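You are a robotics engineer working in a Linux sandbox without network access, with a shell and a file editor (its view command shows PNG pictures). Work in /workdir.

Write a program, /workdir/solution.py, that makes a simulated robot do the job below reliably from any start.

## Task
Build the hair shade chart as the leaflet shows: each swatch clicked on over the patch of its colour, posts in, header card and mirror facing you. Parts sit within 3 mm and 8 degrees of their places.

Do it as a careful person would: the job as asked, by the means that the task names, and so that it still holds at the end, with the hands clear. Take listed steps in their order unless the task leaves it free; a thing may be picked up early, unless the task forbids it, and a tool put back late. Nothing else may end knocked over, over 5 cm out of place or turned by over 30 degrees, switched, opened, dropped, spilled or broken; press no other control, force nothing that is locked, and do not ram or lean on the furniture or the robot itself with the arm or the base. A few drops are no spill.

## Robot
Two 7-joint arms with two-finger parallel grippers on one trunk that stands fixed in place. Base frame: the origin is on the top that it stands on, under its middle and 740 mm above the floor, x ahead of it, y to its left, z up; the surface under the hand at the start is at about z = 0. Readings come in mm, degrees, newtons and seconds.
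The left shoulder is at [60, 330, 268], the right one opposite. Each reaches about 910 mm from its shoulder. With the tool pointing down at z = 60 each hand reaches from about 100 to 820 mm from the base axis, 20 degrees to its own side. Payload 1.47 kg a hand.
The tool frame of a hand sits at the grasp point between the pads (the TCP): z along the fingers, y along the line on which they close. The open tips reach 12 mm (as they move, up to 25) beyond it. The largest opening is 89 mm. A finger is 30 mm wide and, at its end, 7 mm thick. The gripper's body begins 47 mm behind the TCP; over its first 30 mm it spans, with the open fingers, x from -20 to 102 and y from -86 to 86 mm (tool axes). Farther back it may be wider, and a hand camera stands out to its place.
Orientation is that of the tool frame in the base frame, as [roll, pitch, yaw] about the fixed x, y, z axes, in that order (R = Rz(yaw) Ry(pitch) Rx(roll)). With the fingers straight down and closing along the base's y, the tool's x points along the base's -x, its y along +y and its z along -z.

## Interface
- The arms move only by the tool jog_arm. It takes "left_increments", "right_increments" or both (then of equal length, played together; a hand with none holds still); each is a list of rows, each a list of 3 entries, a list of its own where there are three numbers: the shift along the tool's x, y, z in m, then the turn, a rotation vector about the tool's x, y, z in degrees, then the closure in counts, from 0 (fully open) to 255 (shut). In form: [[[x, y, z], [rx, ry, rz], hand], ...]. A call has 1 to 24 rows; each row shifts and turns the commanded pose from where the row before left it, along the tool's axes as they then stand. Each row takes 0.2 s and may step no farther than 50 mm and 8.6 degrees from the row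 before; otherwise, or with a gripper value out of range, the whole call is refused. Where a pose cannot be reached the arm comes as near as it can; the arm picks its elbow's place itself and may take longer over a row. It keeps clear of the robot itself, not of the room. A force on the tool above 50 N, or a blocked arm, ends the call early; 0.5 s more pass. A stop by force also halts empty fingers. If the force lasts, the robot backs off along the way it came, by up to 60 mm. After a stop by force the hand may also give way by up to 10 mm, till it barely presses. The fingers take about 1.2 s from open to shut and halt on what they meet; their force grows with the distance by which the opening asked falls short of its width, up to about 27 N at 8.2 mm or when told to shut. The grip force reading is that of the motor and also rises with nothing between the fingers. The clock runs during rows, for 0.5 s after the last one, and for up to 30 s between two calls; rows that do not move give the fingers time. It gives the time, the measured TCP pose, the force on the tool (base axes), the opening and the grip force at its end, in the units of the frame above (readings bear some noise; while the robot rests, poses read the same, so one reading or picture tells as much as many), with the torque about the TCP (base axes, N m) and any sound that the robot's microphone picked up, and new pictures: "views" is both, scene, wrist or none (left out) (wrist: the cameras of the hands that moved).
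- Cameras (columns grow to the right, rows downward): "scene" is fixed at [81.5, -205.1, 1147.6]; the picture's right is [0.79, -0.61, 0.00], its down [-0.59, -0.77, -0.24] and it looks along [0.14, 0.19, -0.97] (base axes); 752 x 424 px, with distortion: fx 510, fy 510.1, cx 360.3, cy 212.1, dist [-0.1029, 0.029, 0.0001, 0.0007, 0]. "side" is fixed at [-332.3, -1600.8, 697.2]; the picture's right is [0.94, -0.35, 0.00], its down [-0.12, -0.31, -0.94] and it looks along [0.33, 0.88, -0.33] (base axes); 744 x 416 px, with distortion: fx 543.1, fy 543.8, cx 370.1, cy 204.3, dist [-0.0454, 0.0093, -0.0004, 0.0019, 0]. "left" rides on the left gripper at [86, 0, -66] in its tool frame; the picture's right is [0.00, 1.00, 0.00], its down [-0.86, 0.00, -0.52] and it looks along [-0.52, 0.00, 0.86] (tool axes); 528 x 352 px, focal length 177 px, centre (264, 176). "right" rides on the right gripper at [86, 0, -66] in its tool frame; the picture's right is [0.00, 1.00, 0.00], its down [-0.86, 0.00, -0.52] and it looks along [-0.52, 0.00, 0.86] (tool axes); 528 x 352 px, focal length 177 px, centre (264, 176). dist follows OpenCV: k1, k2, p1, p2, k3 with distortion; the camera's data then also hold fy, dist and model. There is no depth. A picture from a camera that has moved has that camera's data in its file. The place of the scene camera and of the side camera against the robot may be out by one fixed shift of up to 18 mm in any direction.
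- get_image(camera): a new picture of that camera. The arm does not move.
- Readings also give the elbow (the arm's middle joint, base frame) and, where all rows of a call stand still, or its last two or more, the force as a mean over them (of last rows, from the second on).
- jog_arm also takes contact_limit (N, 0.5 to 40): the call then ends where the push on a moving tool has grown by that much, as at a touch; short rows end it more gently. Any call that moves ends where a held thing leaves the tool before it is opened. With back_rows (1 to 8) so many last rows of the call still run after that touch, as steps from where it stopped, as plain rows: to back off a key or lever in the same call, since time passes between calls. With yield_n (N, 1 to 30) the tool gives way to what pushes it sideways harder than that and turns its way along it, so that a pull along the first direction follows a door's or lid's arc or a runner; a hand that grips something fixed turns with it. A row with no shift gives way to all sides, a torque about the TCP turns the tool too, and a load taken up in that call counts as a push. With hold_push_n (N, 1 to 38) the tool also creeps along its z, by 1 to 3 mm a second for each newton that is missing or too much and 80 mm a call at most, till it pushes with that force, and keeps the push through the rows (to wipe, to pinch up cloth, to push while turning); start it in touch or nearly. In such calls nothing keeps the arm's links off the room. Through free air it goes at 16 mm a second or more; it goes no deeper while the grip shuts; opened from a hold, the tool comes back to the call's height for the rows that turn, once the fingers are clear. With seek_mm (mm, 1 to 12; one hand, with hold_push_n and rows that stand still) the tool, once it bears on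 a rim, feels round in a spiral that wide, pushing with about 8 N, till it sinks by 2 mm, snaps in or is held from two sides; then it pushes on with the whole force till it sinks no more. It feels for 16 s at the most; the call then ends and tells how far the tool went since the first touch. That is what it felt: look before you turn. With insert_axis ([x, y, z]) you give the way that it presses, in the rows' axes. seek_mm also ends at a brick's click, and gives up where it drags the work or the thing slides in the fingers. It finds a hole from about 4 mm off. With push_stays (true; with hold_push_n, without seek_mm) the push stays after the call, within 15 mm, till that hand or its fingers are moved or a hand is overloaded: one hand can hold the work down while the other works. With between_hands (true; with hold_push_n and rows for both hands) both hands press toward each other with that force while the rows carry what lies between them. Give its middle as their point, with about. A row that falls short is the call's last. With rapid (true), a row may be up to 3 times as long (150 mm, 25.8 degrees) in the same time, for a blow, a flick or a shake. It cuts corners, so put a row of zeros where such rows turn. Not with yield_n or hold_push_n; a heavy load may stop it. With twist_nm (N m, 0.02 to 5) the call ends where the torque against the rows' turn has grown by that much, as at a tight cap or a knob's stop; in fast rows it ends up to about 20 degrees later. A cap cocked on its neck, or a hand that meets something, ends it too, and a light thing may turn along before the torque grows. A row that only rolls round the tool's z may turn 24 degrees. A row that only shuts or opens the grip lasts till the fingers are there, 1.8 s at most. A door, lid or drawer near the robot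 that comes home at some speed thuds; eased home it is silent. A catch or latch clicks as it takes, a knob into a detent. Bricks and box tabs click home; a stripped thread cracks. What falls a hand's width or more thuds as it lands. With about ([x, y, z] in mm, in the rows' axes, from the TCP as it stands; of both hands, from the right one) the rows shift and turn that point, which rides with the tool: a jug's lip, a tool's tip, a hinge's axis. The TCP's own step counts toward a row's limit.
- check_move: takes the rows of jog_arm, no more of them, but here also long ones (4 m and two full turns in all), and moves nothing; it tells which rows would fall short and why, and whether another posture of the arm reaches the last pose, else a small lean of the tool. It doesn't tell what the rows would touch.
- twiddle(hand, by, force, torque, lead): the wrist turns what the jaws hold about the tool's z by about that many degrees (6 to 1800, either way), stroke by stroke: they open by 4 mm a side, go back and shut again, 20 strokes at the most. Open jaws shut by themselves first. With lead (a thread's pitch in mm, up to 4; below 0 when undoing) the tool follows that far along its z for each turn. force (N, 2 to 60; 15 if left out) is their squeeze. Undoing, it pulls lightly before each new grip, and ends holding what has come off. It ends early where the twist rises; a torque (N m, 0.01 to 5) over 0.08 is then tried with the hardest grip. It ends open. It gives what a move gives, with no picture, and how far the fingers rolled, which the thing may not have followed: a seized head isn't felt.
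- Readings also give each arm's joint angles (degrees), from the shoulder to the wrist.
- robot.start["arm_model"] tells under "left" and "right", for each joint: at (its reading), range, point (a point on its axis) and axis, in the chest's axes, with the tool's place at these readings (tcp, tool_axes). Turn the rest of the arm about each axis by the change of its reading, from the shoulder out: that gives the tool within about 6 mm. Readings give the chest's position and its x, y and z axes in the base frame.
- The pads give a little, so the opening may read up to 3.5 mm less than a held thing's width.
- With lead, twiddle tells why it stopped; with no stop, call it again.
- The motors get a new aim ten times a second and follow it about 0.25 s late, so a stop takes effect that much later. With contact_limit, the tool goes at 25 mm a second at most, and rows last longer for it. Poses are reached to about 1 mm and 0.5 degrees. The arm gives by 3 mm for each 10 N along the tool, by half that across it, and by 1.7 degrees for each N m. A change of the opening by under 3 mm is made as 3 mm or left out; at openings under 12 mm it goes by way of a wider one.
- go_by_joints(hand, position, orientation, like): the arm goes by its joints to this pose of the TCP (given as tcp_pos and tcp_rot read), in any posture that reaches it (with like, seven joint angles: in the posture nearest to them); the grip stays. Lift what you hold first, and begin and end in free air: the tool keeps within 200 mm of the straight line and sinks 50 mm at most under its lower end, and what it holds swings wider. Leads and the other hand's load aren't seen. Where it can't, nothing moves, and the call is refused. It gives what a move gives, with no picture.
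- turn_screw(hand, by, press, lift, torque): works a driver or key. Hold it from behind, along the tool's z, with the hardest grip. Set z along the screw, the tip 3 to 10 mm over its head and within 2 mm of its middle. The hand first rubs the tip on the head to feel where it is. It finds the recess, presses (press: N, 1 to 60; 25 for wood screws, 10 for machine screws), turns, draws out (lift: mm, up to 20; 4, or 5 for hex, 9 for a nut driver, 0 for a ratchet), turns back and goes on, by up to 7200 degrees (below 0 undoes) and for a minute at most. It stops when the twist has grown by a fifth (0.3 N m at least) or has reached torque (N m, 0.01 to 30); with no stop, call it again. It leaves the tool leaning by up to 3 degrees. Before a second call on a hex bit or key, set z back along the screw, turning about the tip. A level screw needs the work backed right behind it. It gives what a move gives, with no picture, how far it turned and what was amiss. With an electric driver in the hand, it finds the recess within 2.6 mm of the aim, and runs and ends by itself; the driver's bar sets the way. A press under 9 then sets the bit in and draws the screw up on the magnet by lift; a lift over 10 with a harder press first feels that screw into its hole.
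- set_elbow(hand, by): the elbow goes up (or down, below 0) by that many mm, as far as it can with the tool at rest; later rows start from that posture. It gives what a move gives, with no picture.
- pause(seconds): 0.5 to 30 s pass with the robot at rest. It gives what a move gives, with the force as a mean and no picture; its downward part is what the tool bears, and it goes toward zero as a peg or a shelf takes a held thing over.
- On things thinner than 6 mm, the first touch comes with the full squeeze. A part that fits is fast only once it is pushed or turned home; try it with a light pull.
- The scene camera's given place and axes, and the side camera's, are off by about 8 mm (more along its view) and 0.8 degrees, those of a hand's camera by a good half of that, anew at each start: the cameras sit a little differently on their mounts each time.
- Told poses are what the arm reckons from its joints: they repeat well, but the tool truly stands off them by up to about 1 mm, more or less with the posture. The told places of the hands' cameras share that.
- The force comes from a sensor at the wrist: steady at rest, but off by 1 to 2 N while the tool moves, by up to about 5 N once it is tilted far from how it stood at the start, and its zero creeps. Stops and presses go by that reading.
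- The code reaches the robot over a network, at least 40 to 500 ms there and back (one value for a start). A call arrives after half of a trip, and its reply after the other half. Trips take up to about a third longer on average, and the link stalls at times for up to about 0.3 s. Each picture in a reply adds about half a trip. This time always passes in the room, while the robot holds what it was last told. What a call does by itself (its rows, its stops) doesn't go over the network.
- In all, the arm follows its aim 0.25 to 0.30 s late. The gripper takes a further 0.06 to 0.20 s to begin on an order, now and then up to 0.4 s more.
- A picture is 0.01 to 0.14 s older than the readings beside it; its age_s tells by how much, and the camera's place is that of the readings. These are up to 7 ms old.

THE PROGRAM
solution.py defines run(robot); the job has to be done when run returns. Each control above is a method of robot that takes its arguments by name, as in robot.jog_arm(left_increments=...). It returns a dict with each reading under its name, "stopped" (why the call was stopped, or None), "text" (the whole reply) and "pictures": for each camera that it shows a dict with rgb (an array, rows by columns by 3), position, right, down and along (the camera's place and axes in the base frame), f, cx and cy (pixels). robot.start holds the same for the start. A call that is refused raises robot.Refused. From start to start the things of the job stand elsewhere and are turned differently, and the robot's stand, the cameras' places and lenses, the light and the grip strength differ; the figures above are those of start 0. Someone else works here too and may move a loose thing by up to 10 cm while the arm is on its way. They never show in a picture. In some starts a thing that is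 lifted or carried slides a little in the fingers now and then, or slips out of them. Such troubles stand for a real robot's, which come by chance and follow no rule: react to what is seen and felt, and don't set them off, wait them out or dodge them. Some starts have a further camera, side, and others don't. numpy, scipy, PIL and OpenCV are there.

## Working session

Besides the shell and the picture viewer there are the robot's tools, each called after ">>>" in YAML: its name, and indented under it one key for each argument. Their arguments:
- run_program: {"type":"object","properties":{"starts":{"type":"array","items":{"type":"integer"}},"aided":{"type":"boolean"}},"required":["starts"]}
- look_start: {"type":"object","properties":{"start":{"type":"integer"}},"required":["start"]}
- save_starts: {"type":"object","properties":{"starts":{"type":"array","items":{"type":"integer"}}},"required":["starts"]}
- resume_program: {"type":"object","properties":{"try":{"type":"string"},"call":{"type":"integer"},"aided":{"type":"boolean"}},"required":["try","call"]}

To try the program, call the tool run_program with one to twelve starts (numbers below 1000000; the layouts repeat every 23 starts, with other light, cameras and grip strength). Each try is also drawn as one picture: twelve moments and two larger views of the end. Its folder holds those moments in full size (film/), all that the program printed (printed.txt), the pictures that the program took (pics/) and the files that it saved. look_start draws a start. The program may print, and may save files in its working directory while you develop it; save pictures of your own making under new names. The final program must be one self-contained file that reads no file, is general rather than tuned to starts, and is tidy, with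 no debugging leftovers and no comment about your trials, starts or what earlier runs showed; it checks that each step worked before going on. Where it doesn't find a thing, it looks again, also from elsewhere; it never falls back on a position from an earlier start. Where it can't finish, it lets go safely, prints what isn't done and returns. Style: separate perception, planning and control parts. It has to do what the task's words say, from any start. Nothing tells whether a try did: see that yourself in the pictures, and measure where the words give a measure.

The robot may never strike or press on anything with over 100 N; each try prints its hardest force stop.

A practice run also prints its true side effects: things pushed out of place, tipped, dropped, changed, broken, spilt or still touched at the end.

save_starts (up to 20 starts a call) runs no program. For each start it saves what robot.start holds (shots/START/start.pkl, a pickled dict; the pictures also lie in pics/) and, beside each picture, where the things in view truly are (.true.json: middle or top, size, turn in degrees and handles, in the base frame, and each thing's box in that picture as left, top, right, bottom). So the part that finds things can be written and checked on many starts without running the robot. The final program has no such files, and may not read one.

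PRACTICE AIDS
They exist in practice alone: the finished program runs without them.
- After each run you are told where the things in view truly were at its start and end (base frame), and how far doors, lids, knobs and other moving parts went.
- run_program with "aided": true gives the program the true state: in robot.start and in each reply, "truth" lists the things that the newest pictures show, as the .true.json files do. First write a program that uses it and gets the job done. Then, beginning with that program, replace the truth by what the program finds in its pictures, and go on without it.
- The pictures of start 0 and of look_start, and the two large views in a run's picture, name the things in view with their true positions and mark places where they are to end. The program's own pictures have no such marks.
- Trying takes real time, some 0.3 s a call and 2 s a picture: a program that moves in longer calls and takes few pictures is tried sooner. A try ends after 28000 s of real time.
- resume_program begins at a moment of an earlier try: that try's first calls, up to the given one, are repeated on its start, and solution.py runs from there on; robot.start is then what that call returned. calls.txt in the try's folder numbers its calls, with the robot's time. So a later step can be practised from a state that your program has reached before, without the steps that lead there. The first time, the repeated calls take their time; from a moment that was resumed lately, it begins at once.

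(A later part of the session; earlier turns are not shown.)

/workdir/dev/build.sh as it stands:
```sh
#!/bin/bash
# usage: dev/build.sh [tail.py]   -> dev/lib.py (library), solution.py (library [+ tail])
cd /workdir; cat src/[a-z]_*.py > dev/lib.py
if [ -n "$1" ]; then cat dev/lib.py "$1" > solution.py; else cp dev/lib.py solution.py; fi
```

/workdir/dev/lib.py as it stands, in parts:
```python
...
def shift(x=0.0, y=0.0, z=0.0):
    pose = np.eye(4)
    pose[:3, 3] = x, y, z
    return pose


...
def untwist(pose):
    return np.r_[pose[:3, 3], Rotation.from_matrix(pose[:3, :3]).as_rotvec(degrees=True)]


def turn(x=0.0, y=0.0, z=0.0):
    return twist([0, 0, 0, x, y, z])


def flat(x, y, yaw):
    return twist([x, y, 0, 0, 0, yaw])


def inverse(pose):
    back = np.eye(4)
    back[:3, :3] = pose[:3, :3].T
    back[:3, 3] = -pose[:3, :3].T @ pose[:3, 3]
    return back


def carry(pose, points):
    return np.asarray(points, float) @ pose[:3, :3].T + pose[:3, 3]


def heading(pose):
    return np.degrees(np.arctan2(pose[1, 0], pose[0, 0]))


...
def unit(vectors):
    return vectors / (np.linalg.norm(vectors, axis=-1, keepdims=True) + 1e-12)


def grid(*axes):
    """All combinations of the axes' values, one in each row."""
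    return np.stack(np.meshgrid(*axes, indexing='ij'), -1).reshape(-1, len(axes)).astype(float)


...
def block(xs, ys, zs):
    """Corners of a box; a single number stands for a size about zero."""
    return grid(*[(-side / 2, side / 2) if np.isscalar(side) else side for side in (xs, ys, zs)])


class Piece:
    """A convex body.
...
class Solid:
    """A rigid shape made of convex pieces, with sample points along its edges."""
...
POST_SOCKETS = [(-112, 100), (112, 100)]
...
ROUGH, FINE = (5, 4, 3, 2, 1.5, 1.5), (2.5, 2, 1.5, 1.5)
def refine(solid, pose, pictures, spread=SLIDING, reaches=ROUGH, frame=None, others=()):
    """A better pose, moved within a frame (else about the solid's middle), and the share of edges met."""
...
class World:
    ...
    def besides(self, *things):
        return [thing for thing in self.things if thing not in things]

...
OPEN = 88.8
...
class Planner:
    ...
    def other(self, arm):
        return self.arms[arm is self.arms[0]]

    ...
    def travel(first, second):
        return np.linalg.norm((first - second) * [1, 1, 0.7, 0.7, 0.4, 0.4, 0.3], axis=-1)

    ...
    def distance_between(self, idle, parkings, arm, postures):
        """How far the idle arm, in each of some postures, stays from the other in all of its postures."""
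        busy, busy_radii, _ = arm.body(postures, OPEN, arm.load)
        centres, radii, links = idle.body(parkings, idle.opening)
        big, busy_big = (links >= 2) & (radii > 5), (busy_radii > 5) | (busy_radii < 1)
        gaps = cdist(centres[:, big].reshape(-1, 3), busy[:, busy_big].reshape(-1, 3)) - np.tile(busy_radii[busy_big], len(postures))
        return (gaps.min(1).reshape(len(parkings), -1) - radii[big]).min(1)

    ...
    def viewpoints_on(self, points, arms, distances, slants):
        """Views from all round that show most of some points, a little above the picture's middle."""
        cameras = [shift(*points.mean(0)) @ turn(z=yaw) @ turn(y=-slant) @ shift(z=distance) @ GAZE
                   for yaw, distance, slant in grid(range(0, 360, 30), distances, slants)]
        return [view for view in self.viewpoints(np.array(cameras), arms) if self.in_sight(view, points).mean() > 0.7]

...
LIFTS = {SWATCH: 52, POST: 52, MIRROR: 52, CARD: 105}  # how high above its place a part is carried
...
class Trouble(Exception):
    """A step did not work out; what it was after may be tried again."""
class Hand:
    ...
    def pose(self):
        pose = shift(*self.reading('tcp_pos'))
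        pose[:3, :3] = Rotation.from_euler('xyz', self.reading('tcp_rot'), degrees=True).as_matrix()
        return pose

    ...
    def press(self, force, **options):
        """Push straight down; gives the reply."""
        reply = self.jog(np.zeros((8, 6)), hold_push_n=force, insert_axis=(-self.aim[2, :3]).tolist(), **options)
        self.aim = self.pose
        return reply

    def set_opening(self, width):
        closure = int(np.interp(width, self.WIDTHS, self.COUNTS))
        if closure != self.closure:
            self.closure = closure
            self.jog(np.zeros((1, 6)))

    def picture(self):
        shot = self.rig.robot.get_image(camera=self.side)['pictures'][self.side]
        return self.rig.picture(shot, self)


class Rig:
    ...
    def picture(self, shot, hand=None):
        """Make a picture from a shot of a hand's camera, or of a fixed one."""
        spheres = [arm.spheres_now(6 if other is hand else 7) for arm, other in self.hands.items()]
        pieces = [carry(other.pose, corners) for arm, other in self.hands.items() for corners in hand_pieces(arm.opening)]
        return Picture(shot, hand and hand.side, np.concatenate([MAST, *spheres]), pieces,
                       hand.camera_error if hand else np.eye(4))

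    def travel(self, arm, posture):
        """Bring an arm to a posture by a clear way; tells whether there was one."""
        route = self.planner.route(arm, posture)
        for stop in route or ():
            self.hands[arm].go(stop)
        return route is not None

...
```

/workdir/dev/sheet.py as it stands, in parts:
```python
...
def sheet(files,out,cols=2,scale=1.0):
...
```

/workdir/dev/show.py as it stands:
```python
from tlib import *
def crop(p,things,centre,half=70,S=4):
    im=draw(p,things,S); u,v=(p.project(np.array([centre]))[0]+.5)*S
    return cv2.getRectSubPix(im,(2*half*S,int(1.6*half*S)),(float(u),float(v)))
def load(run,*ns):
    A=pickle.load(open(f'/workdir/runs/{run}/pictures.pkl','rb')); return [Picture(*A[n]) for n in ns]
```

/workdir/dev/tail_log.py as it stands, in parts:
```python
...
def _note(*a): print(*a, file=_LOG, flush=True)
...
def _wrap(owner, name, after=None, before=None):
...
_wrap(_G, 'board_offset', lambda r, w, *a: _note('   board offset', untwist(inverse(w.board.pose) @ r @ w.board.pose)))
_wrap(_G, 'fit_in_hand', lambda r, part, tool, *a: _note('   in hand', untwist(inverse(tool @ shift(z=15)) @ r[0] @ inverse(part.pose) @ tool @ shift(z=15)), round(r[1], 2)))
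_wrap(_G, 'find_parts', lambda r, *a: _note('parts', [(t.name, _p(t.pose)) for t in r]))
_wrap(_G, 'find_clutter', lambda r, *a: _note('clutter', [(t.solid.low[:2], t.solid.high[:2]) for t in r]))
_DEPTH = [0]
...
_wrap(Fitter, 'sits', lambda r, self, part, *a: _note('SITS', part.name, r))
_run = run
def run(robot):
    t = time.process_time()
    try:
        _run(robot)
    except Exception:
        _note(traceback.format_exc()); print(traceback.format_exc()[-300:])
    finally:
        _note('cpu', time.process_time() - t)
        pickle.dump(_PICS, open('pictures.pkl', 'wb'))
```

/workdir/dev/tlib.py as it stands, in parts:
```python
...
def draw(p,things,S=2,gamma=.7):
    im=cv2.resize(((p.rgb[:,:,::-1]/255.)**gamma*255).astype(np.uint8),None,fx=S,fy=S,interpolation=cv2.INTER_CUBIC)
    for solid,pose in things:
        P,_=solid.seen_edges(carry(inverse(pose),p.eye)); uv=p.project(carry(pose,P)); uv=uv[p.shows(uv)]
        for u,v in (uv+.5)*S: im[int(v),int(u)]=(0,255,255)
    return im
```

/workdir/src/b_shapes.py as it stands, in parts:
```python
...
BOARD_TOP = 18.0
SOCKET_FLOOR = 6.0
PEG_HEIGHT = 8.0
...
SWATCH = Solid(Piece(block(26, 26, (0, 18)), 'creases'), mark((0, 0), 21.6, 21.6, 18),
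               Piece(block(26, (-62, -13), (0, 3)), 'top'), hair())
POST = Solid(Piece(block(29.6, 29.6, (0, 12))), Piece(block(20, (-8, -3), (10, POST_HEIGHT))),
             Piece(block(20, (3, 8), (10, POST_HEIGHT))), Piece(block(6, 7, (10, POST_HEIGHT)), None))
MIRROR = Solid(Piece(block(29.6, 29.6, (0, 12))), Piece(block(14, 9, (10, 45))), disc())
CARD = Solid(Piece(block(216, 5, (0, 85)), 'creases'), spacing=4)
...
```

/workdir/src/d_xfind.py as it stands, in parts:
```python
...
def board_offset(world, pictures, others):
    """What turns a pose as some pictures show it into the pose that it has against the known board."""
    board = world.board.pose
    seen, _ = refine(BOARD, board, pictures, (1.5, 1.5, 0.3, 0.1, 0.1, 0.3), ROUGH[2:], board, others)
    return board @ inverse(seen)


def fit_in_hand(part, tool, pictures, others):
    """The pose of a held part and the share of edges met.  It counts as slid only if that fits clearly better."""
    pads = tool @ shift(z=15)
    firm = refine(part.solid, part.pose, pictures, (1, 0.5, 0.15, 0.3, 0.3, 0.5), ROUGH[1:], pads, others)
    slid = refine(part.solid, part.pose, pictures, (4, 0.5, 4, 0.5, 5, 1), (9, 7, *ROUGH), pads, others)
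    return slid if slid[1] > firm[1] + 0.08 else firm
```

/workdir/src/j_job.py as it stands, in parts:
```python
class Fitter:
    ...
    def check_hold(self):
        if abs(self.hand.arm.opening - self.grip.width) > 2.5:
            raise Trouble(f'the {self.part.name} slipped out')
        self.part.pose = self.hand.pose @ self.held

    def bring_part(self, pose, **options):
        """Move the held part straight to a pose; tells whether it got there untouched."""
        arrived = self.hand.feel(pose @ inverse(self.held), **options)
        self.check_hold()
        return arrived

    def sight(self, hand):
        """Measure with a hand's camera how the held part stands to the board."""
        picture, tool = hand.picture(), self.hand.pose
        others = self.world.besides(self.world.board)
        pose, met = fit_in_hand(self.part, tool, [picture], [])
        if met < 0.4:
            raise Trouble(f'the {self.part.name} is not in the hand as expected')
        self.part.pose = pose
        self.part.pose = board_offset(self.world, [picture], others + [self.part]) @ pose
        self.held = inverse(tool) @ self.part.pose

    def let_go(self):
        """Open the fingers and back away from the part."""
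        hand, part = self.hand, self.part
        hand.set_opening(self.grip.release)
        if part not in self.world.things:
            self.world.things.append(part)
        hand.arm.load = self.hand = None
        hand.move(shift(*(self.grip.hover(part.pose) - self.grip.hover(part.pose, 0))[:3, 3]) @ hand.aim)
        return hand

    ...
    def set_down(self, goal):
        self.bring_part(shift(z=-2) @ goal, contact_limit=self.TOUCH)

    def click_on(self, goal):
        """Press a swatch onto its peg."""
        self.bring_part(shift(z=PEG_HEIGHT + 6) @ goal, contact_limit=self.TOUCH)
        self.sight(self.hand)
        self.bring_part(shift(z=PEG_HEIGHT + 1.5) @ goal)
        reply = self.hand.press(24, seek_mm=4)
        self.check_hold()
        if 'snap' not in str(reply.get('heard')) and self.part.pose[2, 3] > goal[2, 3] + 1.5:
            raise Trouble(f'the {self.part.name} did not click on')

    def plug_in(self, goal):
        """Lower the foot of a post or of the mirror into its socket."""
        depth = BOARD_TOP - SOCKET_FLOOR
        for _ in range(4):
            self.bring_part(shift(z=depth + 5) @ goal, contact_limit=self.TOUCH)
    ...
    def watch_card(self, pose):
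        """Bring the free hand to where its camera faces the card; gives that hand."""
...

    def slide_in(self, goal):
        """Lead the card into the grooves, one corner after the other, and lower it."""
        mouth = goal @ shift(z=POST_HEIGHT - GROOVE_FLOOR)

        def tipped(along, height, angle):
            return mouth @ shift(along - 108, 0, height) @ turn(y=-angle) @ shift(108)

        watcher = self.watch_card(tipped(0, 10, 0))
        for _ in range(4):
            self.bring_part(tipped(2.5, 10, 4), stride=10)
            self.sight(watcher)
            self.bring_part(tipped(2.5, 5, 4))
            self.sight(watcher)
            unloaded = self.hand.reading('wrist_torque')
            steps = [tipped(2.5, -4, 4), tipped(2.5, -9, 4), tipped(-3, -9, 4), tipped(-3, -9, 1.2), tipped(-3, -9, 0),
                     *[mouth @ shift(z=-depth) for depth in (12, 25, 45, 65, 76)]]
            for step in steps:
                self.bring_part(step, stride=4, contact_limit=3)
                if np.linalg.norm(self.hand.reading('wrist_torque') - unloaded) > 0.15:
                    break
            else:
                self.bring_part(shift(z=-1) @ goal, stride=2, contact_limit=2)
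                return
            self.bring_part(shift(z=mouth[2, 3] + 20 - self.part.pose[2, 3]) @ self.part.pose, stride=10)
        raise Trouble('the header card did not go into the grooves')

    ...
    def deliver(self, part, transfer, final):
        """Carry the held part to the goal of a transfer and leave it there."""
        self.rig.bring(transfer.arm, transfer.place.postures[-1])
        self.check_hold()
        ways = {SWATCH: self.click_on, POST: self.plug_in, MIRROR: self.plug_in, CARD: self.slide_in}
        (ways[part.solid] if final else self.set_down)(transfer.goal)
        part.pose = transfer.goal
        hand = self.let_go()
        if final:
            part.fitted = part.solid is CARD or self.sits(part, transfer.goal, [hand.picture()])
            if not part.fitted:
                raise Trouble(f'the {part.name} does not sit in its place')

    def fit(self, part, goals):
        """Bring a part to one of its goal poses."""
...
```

View /workdir/v/a.png

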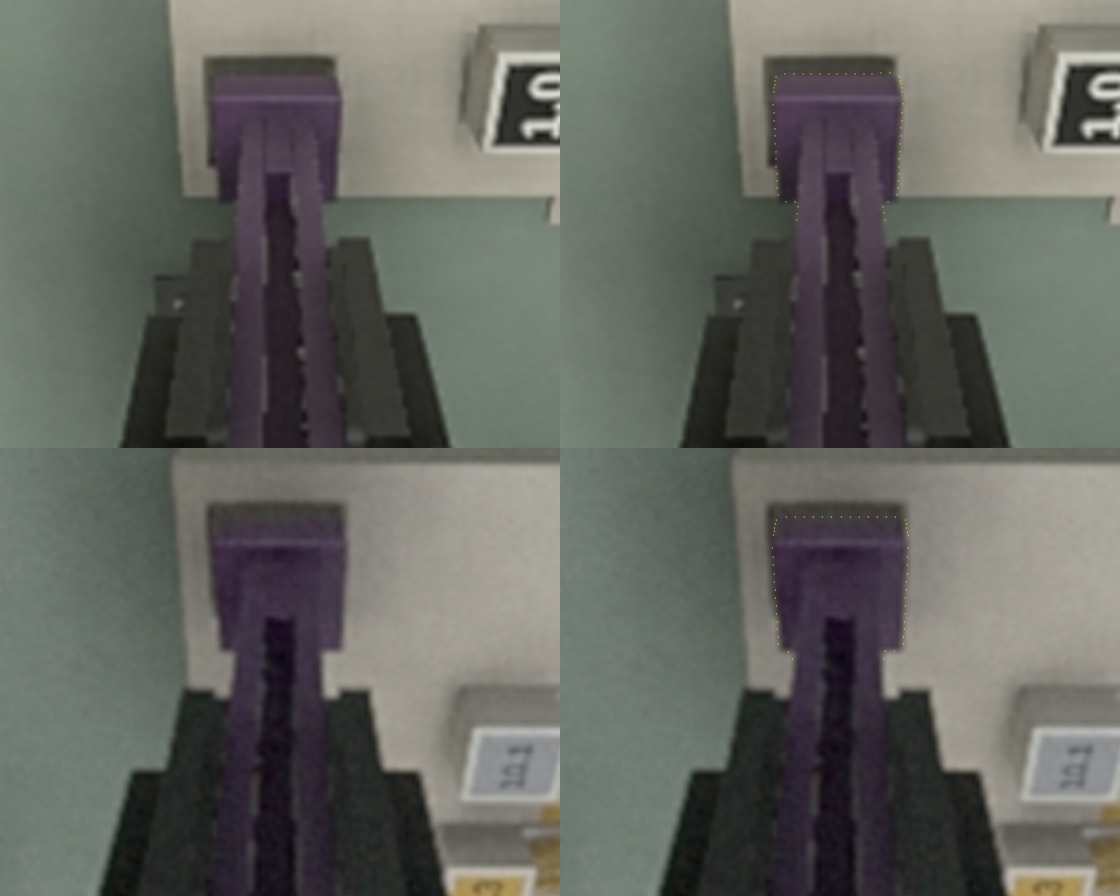

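```bash
cd /workdir; python3 - <<'E'
s=open('/workdir/src/b_shapes.py').read()
s=s.replace("POST = Solid(Piece(block(29.6, 29.6, (0, 12))),","FOOT = Piece(block(29.6, 29.6, (0, 12)), 'creases')\nPOST = Solid(FOOT,").replace("MIRROR = Solid(Piece(block(29.6, 29.6, (0, 12))),","MIRROR = Solid(FOOT,")
open('/workdir/src/b_shapes.py','w').write(s)
s=open('/workdir/src/d_xfind.py').read()
s=s[:s.index("def fit_in_hand(")]+'''def fit_in_hand(solid, pose, tool, pictures):
    """The pose of a held part and the share of edges met.  Only two cameras can tell how it has slid."""
    pads = tool @ shift(z=15)
    if len(pictures) == 1 and solid is not CARD:
        return refine(solid, pose, pictures, (1, 0.5, 0.1, 0.1, 0.1, 0.5), ROUGH[2:], pads)
    starts = [pads @ shift(z=slide) @ turn(y=swing) @ inverse(pads) @ pose for slide, swing in grid((0, 5), (0, -6, 6))]
    return max((refine(solid, start, pictures, (4, 0.5, 4, 0.5, 5, 1), ROUGH, pads) for start in starts), key=lambda fit: fit[1])
'''
open('/workdir/src/d_xfind.py','w').write(s)

s=open('/workdir/src/j_job.py').read()
old=s[s.index("    def sight(self"):s.index("    def let_go(")]
new='''    def post_watcher(self):
        """Bring the free hand to where its camera sees the held part from the side; None if it cannot get there."""
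        busy, part = self.hand.arm, self.part
        arm, closing = self.planner.other(busy), self.hand.pose[:3, 1]
        spots = carry(part.pose, part.solid.corners * [1, 1, 0.5])
        views = self.planner.viewpoints_on(spots, [arm], (200, 270, 340), (45, 60))

        def merit(view):
            sight = view.camera[:3, 3] - part.pose[:3, 3]
            return abs(unit(sight) @ closing) - np.linalg.norm(sight) / 800

        self.rig.hands[arm].set_opening(OPEN)
        for view in sorted(views, key=merit, reverse=True):
            room = self.planner.distance_between(arm, view.posture[None], busy, busy.posture[None])[0]
            if room > 45 and self.rig.travel(arm, view.posture):
                return self.rig.hands[arm]
        return None

    def sight(self, *hands):
        """Measure with hands' cameras how the held part stands to the board; tells whether it showed well."""
        pictures, tool, part = [hand.picture() for hand in hands if hand], self.hand.pose, self.part
        part.pose, met = fit_in_hand(part.solid, part.pose, tool, pictures)
        part.pose = board_offset(self.world, pictures, self.world.besides(self.world.board) + [part]) @ part.pose
        self.held = inverse(tool) @ part.pose
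        return met > 0.6

    def insert(self, goal, attempt):
        """Sight the part above its goal and make an attempt; look from two sides if one look fails."""
        watcher = None
        for number in range(4):
            if number or not self.sight(self.hand):
                self.bring_part(shift(z=LIFTS[self.part.solid]) @ goal)
                watcher = watcher or self.post_watcher()
                self.sight(self.hand, watcher)
            if attempt(goal):
                return
        raise Trouble(f'the {self.part.name} did not go into its place')

'''
s=s.replace(old,new)
old=s[s.index("    def click_on(self"):s.index("    def slide_in(")]
new='''    def click_on(self, goal):
        """Press a swatch onto its peg; tells whether it went home."""
        self.bring_part(shift(z=PEG_HEIGHT + 2) @ goal, contact_limit=self.TOUCH)
        reply = self.hand.press(24, seek_mm=4)
        self.check_hold()
        return 'snap' in str(reply.get('heard')) or self.part.pose[2, 3] < goal[2, 3] + 1.5

    def plug_in(self, goal):
        """Lower the foot of a post or of the mirror into its socket; tells whether it went in."""
        self.bring_part(shift(z=BOARD_TOP - SOCKET_FLOOR + 8) @ goal, contact_limit=self.TOUCH)
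        self.bring_part(shift(z=-3) @ goal, stride=3, contact_limit=3)
        return self.part.pose[2, 3] < goal[2, 3] + 4

'''
s=s.replace(old,new)
s=s.replace('''        watcher = self.watch_card(tipped(0, 10, 0))
''','''        watcher = self.post_watcher()
        if not watcher:
            raise Trouble('no camera can be brought to face the header card')
''')
s=s.replace('''        ways = {SWATCH: self.click_on, POST: self.plug_in, MIRROR: self.plug_in, CARD: self.slide_in}
        (ways[part.solid] if final else self.set_down)(transfer.goal)
''','''        if not final:
            self.set_down(transfer.goal)
        elif part.solid is CARD:
            self.slide_in(transfer.goal)
        else:
            self.insert(transfer.goal, self.click_on if part.solid is SWATCH else self.plug_in)
''')
open('/workdir/src/j_job.py','w').write(s)

s=open('/workdir/dev/tail_log.py').read()
old=s[s.index("_wrap(_G, 'fit_in_hand'"):s.index("_wrap(_G, 'find_parts'")]
s=s.replace(old,"""_wrap(_G, 'fit_in_hand', lambda r, solid, pose, tool, pics: (_DEPTH.__setitem__(0, 0), _note('   in hand', len(pics), untwist(inverse(tool @ shift(z=15)) @ r[0] @ inverse(pose) @ tool @ shift(z=15)), round(r[1], 2), _true(solid, r[0]))), lambda *a: _DEPTH.__setitem__(0, 1))
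_TRUTH = []
def _true(solid, pose):
    c = carry(pose, {SWATCH: (0, -24.5, 9), POST: (0, 0, 52), MIRROR: (0, 5.5, 47), CARD: (0, 0, 42.5)}[solid])
    key = {SWATCH: 'swatch', POST: 'post', MIRROR: 'mirror', CARD: 'card'}[solid]
    near = sorted([t for t in _TRUTH if key in t['name']], key=lambda t: np.linalg.norm(c - t['centre']))[:1]
    return ''.join(f"TRUE-EST {np.array(t['centre']) - c} {(t['yaw'] - heading(pose) + 90) % 180 - 90:.1f}" for t in near)
""")
s=s.replace("_run = run\ndef run(robot):\n","""_run = run
def run(robot):
    gi = robot.get_image
    def get_image(**k):
        r = gi(**k); t = r.get('truth') or []
        _TRUTH[:] = t['things'] if isinstance(t, dict) else t
        return r
    robot.get_image = get_image
""")
open('/workdir/dev/tail_log.py','w').write(s)
E
dev/build.sh dev/tail_log.py
cat > dev/brief.sh <<'E'
#!/bin/bash
# short view of logs: dev/brief.sh runs/015_*
for d in "$@"; do echo "== $d: fitted $(grep -c 'SITS.*True' $d/log.txt) $(grep cpu $d/log.txt | cut -c1-8)"; grep -n "TROUBLE\|SEARCH\|REFUSED\|NONE\|SITS.*False\|Error\|in hand 2\|left the\|slip" $d/log.txt | grep -v "run_path\|raise " | cut -c1-${W:-170}; done
E
chmod +x dev/brief.sh
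```

```text
(no output)
```

>>> run_program:
  starts: [0,1,3,4]
  aided: true

```text
start 0: the program ran to its end; ended at 294 s after 138 calls; force stops 0; side effects: none; picture: runs/015_start0/film.png
truly, at the start (base frame, mm): grooved post middle [225.0, -215.0, 52.0], turned -11.0 degrees; grooved post middle [461.0, -350.0, 52.0], turned -124.0 degrees; header card middle [465.0, 310.0, 47.0], turned -90.0 degrees; small mirror middle [589.0, -289.0, 47.0], turned 21.0 degrees; black hair swatch middle [472.0, -456.0, 9.0], turned -130.0 degrees; brown hair swatch middle [329.0, 352.0, 9.0], turned -166.0 degrees; gold hair swatch middle [441.0, -236.0, 9.0], turned 128.0 degrees; silver hair swatch middle [88.0, 68.0, 9.0], turned -16.0 degrees; purple hair swatch middle [266.0, -268.0, 9.0], turned 89.0 degrees; red hair swatch middle [70.0, 209.0, 9.0], turned 39.0 degrees; orange hair swatch middle [377.0, 209.0, 9.0], turned -136.0 degrees; pink hair swatch middle [300.0, -369.0, 9.0], turned 99.0 degrees; leaflet middle [652.0, 20.0, 133.0], turned -93.0 degrees; sealed tint gloves carton middle [680.0, -550.0, 45.0], turned -82.0 degrees
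truly, at the end (base frame, mm): grooved post middle [225.0, -215.0, 52.0], turned -11.0 degrees; grooved post middle [461.0, -350.0, 52.0], turned -124.0 degrees; header card middle [465.0, 310.0, 47.0], turned -90.0 degrees; small mirror middle [589.0, -289.0, 47.0], turned 21.0 degrees; black hair swatch middle [350.0, 90.0, 27.0], turned -90.0 degrees; brown hair swatch middle [350.0, 36.0, 27.0], turned -90.0 degrees; gold hair swatch middle [351.0, -18.0, 27.0], turned -90.0 degrees; silver hair swatch middle [351.0, -72.0, 27.0], turned -90.0 degrees; purple hair swatch middle [258.0, 90.0, 27.0], turned -90.0 degrees; red hair swatch middle [-10.0, 205.0, 9.0], turned 11.0 degrees; orange hair swatch middle [377.0, 209.0, 9.0], turned -136.0 degrees; pink hair swatch middle [300.0, -369.0, 9.0], turned 99.0 degrees
^^^^^^^^^^^^
  File "solution.py", line 1554, in fit
    if self.pick(part, transfer):
       ~~~~~~~~~^^^^^^^^^^^^^^^^
  File "solution.py", line 1412, in pick
    raise Trouble(f'the fingers did not close on the {part.name}')
<run_path>.Trouble: the fingers did not close on the swatch for patch 6

start 1: the program ran to its end; ended at 557 s after 284 calls; force stops 0; side effects: none; picture: runs/015_start1/film.png
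truly, at the start (base frame, mm): grooved post middle [398.0, -362.0, 52.0], turned -40.0 degrees; grooved post middle [488.0, -67.0, 52.0], turned -31.0 degrees; header card middle [465.0, 310.0, 47.0], turned -90.0 degrees; small mirror middle [278.0, -234.0, 47.0], turned -146.0 degrees; black hair swatch middle [398.0, -237.0, 9.0], turned -144.0 degrees; brown hair swatch middle [151.0, 162.0, 9.0], turned 20.0 degrees; gold hair swatch middle [396.0, -559.0, 9.0], turned 97.0 degrees; silver hair swatch middle [387.0, 208.0, 9.0], turned 53.0 degrees; purple hair swatch middle [142.0, -176.0, 9.0], turned -10.0 degrees; red hair swatch middle [402.0, 365.0, 9.0], turned 22.0 degrees; orange hair swatch middle [138.0, -60.0, 9.0], turned -124.0 degrees; pink hair swatch middle [155.0, -273.0, 9.0], turned -101.0 degrees; leaflet middle [646.0, -108.0, 133.0], turned -89.0 degrees; sealed tint gloves carton middle [680.0, -550.0, 45.0], turned -82.0 degrees
truly, at the end (base frame, mm): grooved post middle [490.0, -118.0, 20.0], turned 95.0 degrees; grooved post middle [432.0, 151.0, 23.0], turned -90.0 degrees; header card middle [433.0, -13.0, 61.0], turned -91.0 degrees; small mirror middle [316.0, -124.0, 53.0], turned -90.0 degrees; black hair swatch middle [350.0, 90.0, 27.0], turned -90.0 degrees; brown hair swatch middle [350.0, 36.0, 27.0], turned -90.0 degrees; gold hair swatch middle [351.0, -18.0, 27.0], turned -90.0 degrees; silver hair swatch middle [351.0, -72.0, 27.0], turned -90.0 degrees; purple hair swatch middle [258.0, 90.0, 27.0], turned -90.0 degrees; red hair swatch middle [258.0, 36.0, 27.0], turned -91.0 degrees; orange hair swatch middle [259.0, -18.0, 27.0], turned -90.0 degrees; pink hair swatch middle [259.0, -72.0, 27.0], turned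 -90.0 degrees; leaflet middle [646.0, -108.0, 133.0], turned -89.0 degrees

start 3: the program ran to its end; ended at 135 s after 61 calls; force stops 0; side effects: none; picture: runs/015_start3/film.png
truly, at the start (base frame, mm): grooved post middle [392.0, -246.0, 52.0], turned 14.0 degrees; grooved post middle [345.0, -356.0, 52.0], turned -127.0 degrees; header card middle [415.0, 310.0, 47.0], turned -90.0 degrees; small mirror middle [273.0, -279.0, 47.0], turned 145.0 degrees; black hair swatch middle [92.0, -83.0, 9.0], turned -19.0 degrees; brown hair swatch middle [159.0, 423.0, 9.0], turned -7.0 degrees; gold hair swatch middle [454.0, -192.0, 9.0], turned 158.0 degrees; silver hair swatch middle [474.0, 91.0, 9.0], turned 12.0 degrees; purple hair swatch middle [406.0, -439.0, 9.0], turned 127.0 degrees; red hair swatch middle [170.0, 246.0, 9.0], turned 104.0 degrees; orange hair swatch middle [311.0, 292.0, 9.0], turned -34.0 degrees; pink hair swatch middle [246.0, -410.0, 9.0], turned 110.0 degrees; leaflet middle [615.0, -3.0, 133.0], turned -90.0 degrees; sealed tint gloves carton middle [630.0, -550.0, 45.0], turned -82.0 degrees
truly, at the end (base frame, mm): grooved post middle [392.0, -246.0, 52.0], turned 14.0 degrees; grooved post middle [345.0, -356.0, 52.0], turned -127.0 degrees; header card middle [415.0, 310.0, 47.0], turned -90.0 degrees; small mirror middle [273.0, -279.0, 47.0], turned 145.0 degrees; black hair swatch middle [92.0, -83.0, 9.0], turned -19.0 degrees; brown hair swatch middle [159.0, 423.0, 9.0], turned -7.0 degrees; gold hair swatch middle [454.0, -192.0, 9.0], turned 158.0 degrees; silver hair swatch middle [474.0, 91.0, 9.0], turned 12.0 degrees; purple hair swatch middle [406.0, -439.0, 9.0], turned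 127.0 degrees; red hair swatch middle [170.0, 246.0, 9.0], turned 104.0 degrees; orange hair swatch middle [311.0, 292.0, 9.0], turned -34.0 degrees; pink hair swatch middle [246.0, -410.0, 9.0], turned 110.0 degrees
n.py", line 1409, in pick
    hand.move(grip.hover(part.pose, 0), contact_limit=self.TOUCH)
    ~~~~~~~~~^^^^^^^^^^^^^^^^^^^^^^^^^^^^^^^^^^^^^^^^^^^^^^^^^^^^
  File "solution.py", line 1161, in move
    raise Trouble(f'the {self.side} hand was stopped')
<run_path>.Trouble: the left hand was stopped

start 4: the program ran to its end; ended at 101 s after 49 calls; force stops 0; side effects: none; picture: runs/015_start4/film.png
truly, at the start (base frame, mm): grooved post middle [164.0, -80.0, 52.0], turned -96.0 degrees; grooved post middle [350.0, -339.0, 52.0], turned -164.0 degrees; header card middle [465.0, 410.0, 47.0], turned -90.0 degrees; small mirror middle [541.0, -390.0, 47.0], turned -162.0 degrees; black hair swatch middle [411.0, -69.0, 9.0], turned 84.0 degrees; brown hair swatch middle [259.0, 300.0, 9.0], turned -67.0 degrees; gold hair swatch middle [262.0, -122.0, 9.0], turned -25.0 degrees; silver hair swatch middle [588.0, 337.0, 9.0], turned 127.0 degrees; purple hair swatch middle [349.0, -175.0, 9.0], turned 77.0 degrees; red hair swatch middle [142.0, 230.0, 9.0], turned 125.0 degrees; orange hair swatch middle [189.0, 525.0, 9.0], turned 172.0 degrees; pink hair swatch middle [466.0, -219.0, 9.0], turned -86.0 degrees; sealed tint gloves carton middle [680.0, -450.0, 45.0], turned -82.0 degrees; leaflet middle [650.0, -15.0, 133.0], turned -94.0 degrees
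truly, at the end (base frame, mm): grooved post middle [164.0, -80.0, 52.0], turned -96.0 degrees; grooved post middle [350.0, -339.0, 52.0], turned -164.0 degrees; header card middle [465.0, 410.0, 47.0], turned -90.0 degrees; small mirror middle [541.0, -390.0, 47.0], turned -162.0 degrees; black hair swatch middle [411.0, -69.0, 9.0], turned 84.0 degrees; brown hair swatch middle [259.0, 300.0, 9.0], turned -67.0 degrees; gold hair swatch middle [262.0, -122.0, 9.0], turned -25.0 degrees; silver hair swatch middle [588.0, 337.0, 9.0], turned 127.0 degrees; purple hair swatch middle [349.0, -175.0, 9.0], turned 77.0 degrees; red hair swatch middle [142.0, 230.0, 9.0], turned 125.0 degrees; orange hair swatch middle [189.0, 525.0, 9.0], turned 172.0 degrees; pink hair swatch middle [466.0, -219.0, 9.0], turned -86.0 degrees; leaflet middle [650.0, -15.0, 133.0], turned -94.0 degrees
.py", line 1409, in pick
    hand.move(grip.hover(part.pose, 0), contact_limit=self.TOUCH)
    ~~~~~~~~~^^^^^^^^^^^^^^^^^^^^^^^^^^^^^^^^^^^^^^^^^^^^^^^^^^^^
  File "solution.py", line 1161, in move
    raise Trouble(f'the {self.side} hand was stopped')
<run_path>.Trouble: the right hand was stopped
```

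```bash
cd /workdir; c() { grep -v "^  File\|^    [a-z^~(]\|Traceback\|run_path\|^$\|      [a-z~]" | cut -c1-190; }; for s in 0 3 4; do echo == $s; tac runs/015_start$s/log.txt | sed '/^PLAN/q' | tac | c; done; echo == 1; awk '/^PLAN header/{n++} n>0' runs/015_start1/log.txt | c | head -50; grep -h "in hand" runs/015_start[01]/log.txt | cut -c1-120
```

```text
== 0
PLAN swatch for patch 6 [ 53.6 227.3   0. ] h38.4 t0.0 right grip 8 cost 6.8 = g5.4 p0.0 q0.0 -> [282.4  36.   18. ] h-90.0 t0.0
  #133 282s jo r [275.7  89.  144.4] F [-1.   0.1  0. ] T [-0.01, -0.14, 0.01] w 41.6    
  #134 286s go r [ 58.4 221.8 144.8] F [-0.5  0.1 -0.1] T [0.0, -0.07, 0.0] w 41.6    
  #135 picture 40 right [122.2 140.8 161.7]
     fit [ 1.5 -0.5  0.   0.   0.   0.3] 0.87
  #136 288s jo r [ 60.  221.7 144.8] F [-0.6 -0.3 -0.4] T [0.06, -0.07, -0.02] w 41.6    
  #137 293s jo r [ 60.  222.3  33. ] F [-0.5  0.2  0. ] T [0.0, -0.08, 0.01] w 41.6 {'contact_limit': 5.0}   
  #138 294s jo r [ 59.9 222.3  33.1] F [-0.9  0.2 -0.2] T [0.0, -0.12, -0.01] w 0.0    
TROUBLE the fingers did not close on the swatch for patch 6
    _run(robot)
cpu 19.025114467999998
== 3
PLAN swatch for patch 1 [ 99.3 -60.1   0. ] h-19.2 t0.0 left grip 8 cost 9.7 = g5.4 p0.0 q3.3 -> [325.   90.3  18. ] h-90.0 t0.0
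  #55 124s go r [ 279.9 -203.6  630.4] F [ 0.  -0.3  0.1] T [0.03, 0.01, 0.02] w 88.8    
  #56 126s jo l [147.2  91.8 630.1] F [-0.2 -0.2 -0.4] T [0.0, -0.03, 0.02] w 40.7    
  #57 127s go r [ 279.4 -202.7  629.8] F [ 0.  -0.2  0.1] T [0.02, 0.0, 0.01] w 88.8    
  #58 130s go l [ 96.6 -67.2 144.1] F [ 0.1 -0.2 -0.5] T [0.07, 0.01, 0.01] w 40.7    
  #59 picture 21 left [  62.4 -172.1  163.7]
     fit [-0.1  0.7  0.   0.   0.  -0.1] 0.94
  #60 131s jo l [ 97.2 -67.2 144.6] F [ 0.   0.  -0.5] T [0.05, 0.0, 0.0] w 40.7    
  #61 135s jo l [ 97.5 -66.6  65.5] F [ 0.2 -0.1  0. ] T [0.02, 0.04, 0.02] w 40.7 {'contact_limit': 5.0}   {'left hand out of reach, approached as far as the arm can': 'row 3 (row 3: the ar
TROUBLE the left hand was stopped
    _run(robot)
cpu 14.726188852
== 4
PLAN swatch for patch 1 [386.7 -64.6   0. ] h88.7 t0.0 right grip 0 cost 1.1 = g0.0 p0.0 q0.0 -> [374.7 190.6  18. ] h-90.0 t0.0
  #45 92s jo r [312.3 129.6 177.4] F [0.9 0.2 0.1] T [-0.04, 0.13, -0.04] w 41.2    
  #46 95s go r [386.5 -64.7 147.3] F [ 0.5  0.1 -0.3] T [-0.04, 0.08, -0.01] w 41.2    
  #47 picture 22 right [476.3 -61.3 211.1]
     fit [-0.8  0.4  0.   0.   0.  -5.1] 0.94
  #48 96s jo r [386.  -65.  147.4] F [-0.1 -0.1 -0.2] T [0.0, -0.02, -0.01] w 41.2    
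  #49 101s jo r [385.7 -65.2  42. ] F [ 0.4 -0.5  2. ] T [-0.04, 0.05, -0.01] w 41.2 {'contact_limit': 5.0}  row 4: the force on the tool changed by as much as was asked; the comm 
TROUBLE the right hand was stopped
    _run(robot)
cpu 14.631365689
== 1
PLAN header card [464.4 310.    4. ] h-90.0 t0.0 left grip 0 cost 1.0 = g0.0 p0.0 q0.0 -> [436.9  -9.9  30. ] h-90.0 t0.0
  #199 435s go r [ 447.8 -398.5  395.3] F [ 0.6 -0.2 -0.4] T [0.04, 0.12, 0.01] w 24.0    
  #200 437s jo l [279.1 203.5 629.9] F [ 0.6  0.2 -0.2] T [-0.04, 0.07, -0.03] w 31.4    
  #201 440s go l [463.7 309.9 146. ] F [0.2 0.  0.1] T [0.0, 0.04, 0.01] w 31.4    
  #202 picture 53 left [461.6 400.8 215.4]
     fit [-0.   0.   0.  -0.1 -0.   0. ] 1.0
  #203 442s jo l [464.1 309.7 146.7] F [ 0.4 -0.2  0.3] T [0.02, 0.05, 0.01] w 31.4    
  #204 445s jo l [463.8 310.1  84. ] F [ 0.3 -0.2  0. ] T [0.03, 0.04, 0.01] w 31.4 {'contact_limit': 5.0}   
  #205 446s jo l [463.8 310.1  84.1] F [ 0.3 -0.2  0.1] T [0.06, 0.03, 0.0] w 4.8    
  #206 449s jo l [464.3 309.8 189.5] F [ 0.2 -0.3  0. ] T [0.05, 0.03, 0.01] w 4.8    
  #207 451s go l [437.5  -9.1 215.6] F [ 0.   0.1 -0.3] T [-0.01, 0.0, 0.01] w 4.8    
  #208 453s jo r [ 447.9 -398.1  395.5] F [ 0.4 -0.4 -0.1] T [0.06, 0.08, 0.01] w 89.0    
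  #209 455s go r [ 254.3 -206.8  401.2] F [ 0.8 -0.2 -0.5] T [0.03, 0.13, 0.01] w 89.0    
  #210 457s go r [310.4  -9.2 308.7] F [ 1.3 -1.8 -1.6] T [0.18, -0.02, 0.2] w 89.0    
  #211 459s jo l [436.8  -6.6 208.6] F [ 0.  -0.2 -0.3] T [0.04, 0.0, 0.02] w 4.8    
  #212 picture 54 right [200.5 -10.6 292.4]
   in hand 1 [-0.3  0.3  0.  -0.2  0.3  0.2] 0.72 TRUE-EST [-0.2  0.5  0.6] 0.2
   board offset [-0.1 -0.1  0.   0.  -0.   0.1]
  #213 460s jo l [436.5  -6.4 203.1] F [ 0.2  0.2 -0.3] T [-0.04, 0.02, 0.01] w 4.8    
  #214 picture 55 right [200.5 -10.6 292.4]
   in hand 1 [-0.5  0.3 -0.1 -0.3  0.  -0.2] 0.73 TRUE-EST [-1.1  0.6  0.9] -0.1
   board offset [-0.2 -0.1  0.   0.  -0.   0.1]
  #215 462s jo l [436.4  -6.3 193.7] F [ 0.2 -0.1 -0.1] T [0.02, 0.03, 0.01] w 4.8 {'contact_limit': 3}   
  #216 463s jo l [436.7  -6.4 188.9] F [ 0.2 -0.3 -0.2] T [0.04, 0.03, 0.01] w 4.8 {'contact_limit': 3}   
  #217 464s jo l [436.5  -0.8 188.8] F [ 0.  -0.2 -0.1] T [0.03, -0.02, 0.0] w 4.8 {'contact_limit': 3}   
  #218 466s jo l [436.4  -5.1 184.1] F [ 0.3 -0.1 -0.1] T [0.0, 0.02, 0.01] w 4.8 {'contact_limit': 3}   
  #219 467s jo l [436.3  -7.4 181.3] F [ 0.2 -0.5  0. ] T [0.07, -0.01, 0.02] w 4.8 {'contact_limit': 3}   
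  #220 468s jo l [436.   -9.9 178.9] F [ 0.3 -0.2 -0.1] T [0.05, 0.04, 0.02] w 4.8 {'contact_limit': 3}   
  #221 469s jo l [436.5 -10.1 165.1] F [ 0.2 -0.2  0. ] T [0.04, 0.02, 0.01] w 4.8 {'contact_limit': 3}   
  #222 471s jo l [436.3 -10.5 145.8] F [ 0.6 -0.2 -0.2] T [0.05, 0.0, -0.02] w 4.8 {'contact_limit': 3}   
  #223 473s jo l [436.3 -10.4 126.3] F [ 1.4 -0.5  0.7] T [0.06, -0.14, 0.0] w 4.8 {'contact_limit': 3}   
  #224 476s jo l [435.7 -11.2 210.6] F [ 0.1  0.1 -0.6] T [-0.01, 0.03, 0.01] w 4.8    
  #225 477s jo l [435.6  -7.3 207.8] F [ 0.2 -0.2 -0.2] T [0.04, 0.04, 0.0] w 4.8    
  #226 picture 56 right [200.5 -10.6 292.4]
   in hand 1 [-0.2  0.2  0.4  0.   0.1  0.1] 0.71 TRUE-EST [-1.2  0.3  0.6] -0.0
   board offset [-0.1 -0.1  0.   0.  -0.   0.1]
  #227 478s jo l [435.8  -7.1 203.3] F [ 0.1 -0.1  0. ] T [0.02, 0.0, 0.01] w 4.8    
  #228 picture 57 right [200.5 -10.6 292.4]
   in hand 1 [-0.6  0.1 -0.1 -0.   0.  -0. ] 0.77 TRUE-EST [-1.4  0.4  1. ] -0.2
   board offset [-0.1 -0.   0.   0.  -0.   0.1]
  #229 480s jo l [435.5  -7.3 194.2] F [ 0.  -0.1 -0.3] T [0.02, -0.01, 0.0] w 4.8 {'contact_limit': 3}   
  #230 481s jo l [435.4  -7.1 189.1] F [ 0.3  0.1 -0.3] T [-0.02, 0.04, 0.0] w 4.8 {'contact_limit': 3}   
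  #231 482s jo l [435.6  -1.5 188.9] F [ 0.3 -0.2 -0.2] T [0.03, 0.02, 0.0] w 4.8 {'contact_limit': 3}   
  #232 484s jo l [435.   -5.4 183.6] F [ 0.3 -0.1 -0.1] T [0.02, 0.03, 0.01] w 4.8 {'contact_limit': 3}   
  #233 484s jo l [435.9  -7.3 182.3] F [ 0.  -0.1  0.1] T [-0.01, -0.02, 0.02] w 4.8 {'contact_limit': 3}   
  #234 486s jo l [435.2 -11.  179.1] F [ 0.4  0.1 -0.1] T [0.01, 0.04, 0.0] w 4.8 {'contact_limit': 3}   
  #235 487s jo l [435.7 -10.5 166. ] F [0.3 0.  0. ] T [-0.02, -0.01, 0.04] w 4.8 {'contact_limit': 3}   
  #236 489s jo l [435.8 -10.8 147.2] F [ 2.2 -0.6  1.4] T [-0.08, -0.14, 0.13] w 5.1 {'contact_limit': 3}   
  #237 491s jo l [435.  -12.2 211.3] F [ 0.1 -0.3 -0.2] T [0.04, 0.01, 0.01] w 4.8    
  #238 492s jo l [435.3  -7.1 208.3] F [ 0.2 -0.1 -0.5] T [0.02, 0.04, 0.01] w 4.8    
   in hand 1 [ 0.6 -0.1 -0.   0.   0.   0.2] 0.83 TRUE-EST [-0.2 -0.7 -0.1] 0.4
   in hand 1 [-0.6  0.3 -0.  -0.   0.   0.1] 0.51 TRUE-EST [-0.5 -0.2 -0.6] 0.0
   in hand 2 [-1.   0.2 -0.4  0.  -3.   0.1] 0.71 TRUE-EST [-0.9 -0.4  0.2] 0.3
   in hand 1 [-1.   0.1  0.  -0.   0.   0. ] 0.6 TRUE-EST [-0.7 -0.2  0.2] -0.1
   in hand 1 [-1.1 -0.3 -0.   0.   0.   0.3] 0.78 TRUE-EST [ 0.5 -0.6  0.6] 0.1
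   in hand 1 [ 0.6 -0.   0.   0.   0.   0.2] 0.64 TRUE-EST [ 0.6  0.1 -0.4] 0.0
   in hand 1 [ 0.5 -0.2  0.   0.   0.  -0. ] 0.74 TRUE-EST [-0.7  0.5 -0.7] 0.1
   in hand 1 [-0.6 -0.7  0.   0.   0.  -0.3] 0.81 TRUE-EST [-0.3  0.9 -0.1] -0.3
   in hand 1 [-0.6 -0.6  0.   0.   0.  -0.4] 0.76 TRUE-EST [0.2 0.7 0.1] -0.3
   in hand 1 [-0.5 -0.7  0.   0.  -0.  -0.4] 0.86 TRUE-EST [ 0.1  1.2 -0.9] -0.4
   in hand 1 [ 1.5  0.  -0.  -0.  -0.   0.1] 0.84 TRUE-EST [ 0.3 -0.1 -0.9] -0.1
   in hand 1 [-1.1 -0.  -0.  -0.   0.   0. ] 0.88 TRUE-EST [ 0.7 -0.1 -0.8] -0.2
   in hand 1 [ 0.5 -0.1  0.   0.   0.   0.1] 0.59 TRUE-EST [ 0.4 -0.4  0.1] 0.2
   in hand 2 [-1.7 -0.2  1.1  0.1  2.1  0.6] 0.76 TRUE-EST [1.  0.6 2. ] 0.8
   in hand 1 [-0.3 -0.2  0.  -0.   0.   0.2] 0.68 TRUE-EST [0.3 0.2 0. ] 0.1
   in hand 1 [ 1.1 -0.6  0.   0.   0.  -0. ] 0.97 TRUE-EST [-0.5  0.9  0.1] -0.2
   in hand 1 [-0.7  0.3  0.  -0.  -0.   0. ] 0.99 TRUE-EST [0.2 1.1 0.5] -0.1
   in hand 1 [-0.3  0.3  0.  -0.2  0.3  0.2] 0.72 TRUE-EST [-0.2  0.5  0.6] 0.2
   in hand 1 [-0.5  0.3 -0.1 -0.3  0.  -0.2] 0.73 TRUE-EST [-1.1  0.6  0.9] -0.1
   in hand 1 [-0.2  0.2  0.4  0.   0.1  0.1] 0.71 TRUE-EST [-1.2  0.3  0.6] -0.0
   in hand 1 [-0.6  0.1 -0.1 -0.   0.  -0. ] 0.77 TRUE-EST [-1.4  0.4  1. ] -0.2
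   in hand 1 [ 0.   0.   0.4  0.1  0.1 -0.2] 0.71 TRUE-EST [-0.9  0.4  1.3] 0.0
   in hand 1 [-1.4  0.2 -0.  -0.   0.   0.1] 0.75 TRUE-EST [-0.9  0.5  0.4] 0.1
   in hand 1 [ 0.7 -0.1  0.1  0.1  0.1  0. ] 0.7 TRUE-EST [-1.3  1.3  0.6] -0.0
   in hand 1 [ 0.   0.1 -0.  -0.  -0.2  0.2] 0.75 TRUE-EST [-1.1  0.8  0.7] 0.2
   in hand 1 [ 0.9 -1.   0.   0.  -0.   0.2] 0.79 TRUE-EST [-0.2 -0.1 -0.7] -0.6
```

```bash
cd /workdir; grep -h "out of reach" runs/015_start3/log.txt | cut -c120-400; cat > /tmp/s.py <<'E'
import sys; sys.path.insert(0,'/workdir/dev')
from show import *
ims=[]
b=flat(336.9,-9.9,-90)
for p in load('015_start1',55,57,59,61):
    im=draw(p,[(POST,b@shift(*s,6)) for s in POST_SOCKETS],3); ims.append(im[60:560,380:1200])
sheet(ims,'/workdir/v/a.png',2)
E
python3 /tmp/s.py
```

```text
ached as far as the arm can': 'row 18 (row 18: the arm would meet the other arm; short by 3.0 mm and 1.0 degrees)'}
 out of reach, approached as far as the arm can': 'row 3 (row 3: the arm would meet the other arm; short by 5.0 mm and 0.0 degrees)'}
```

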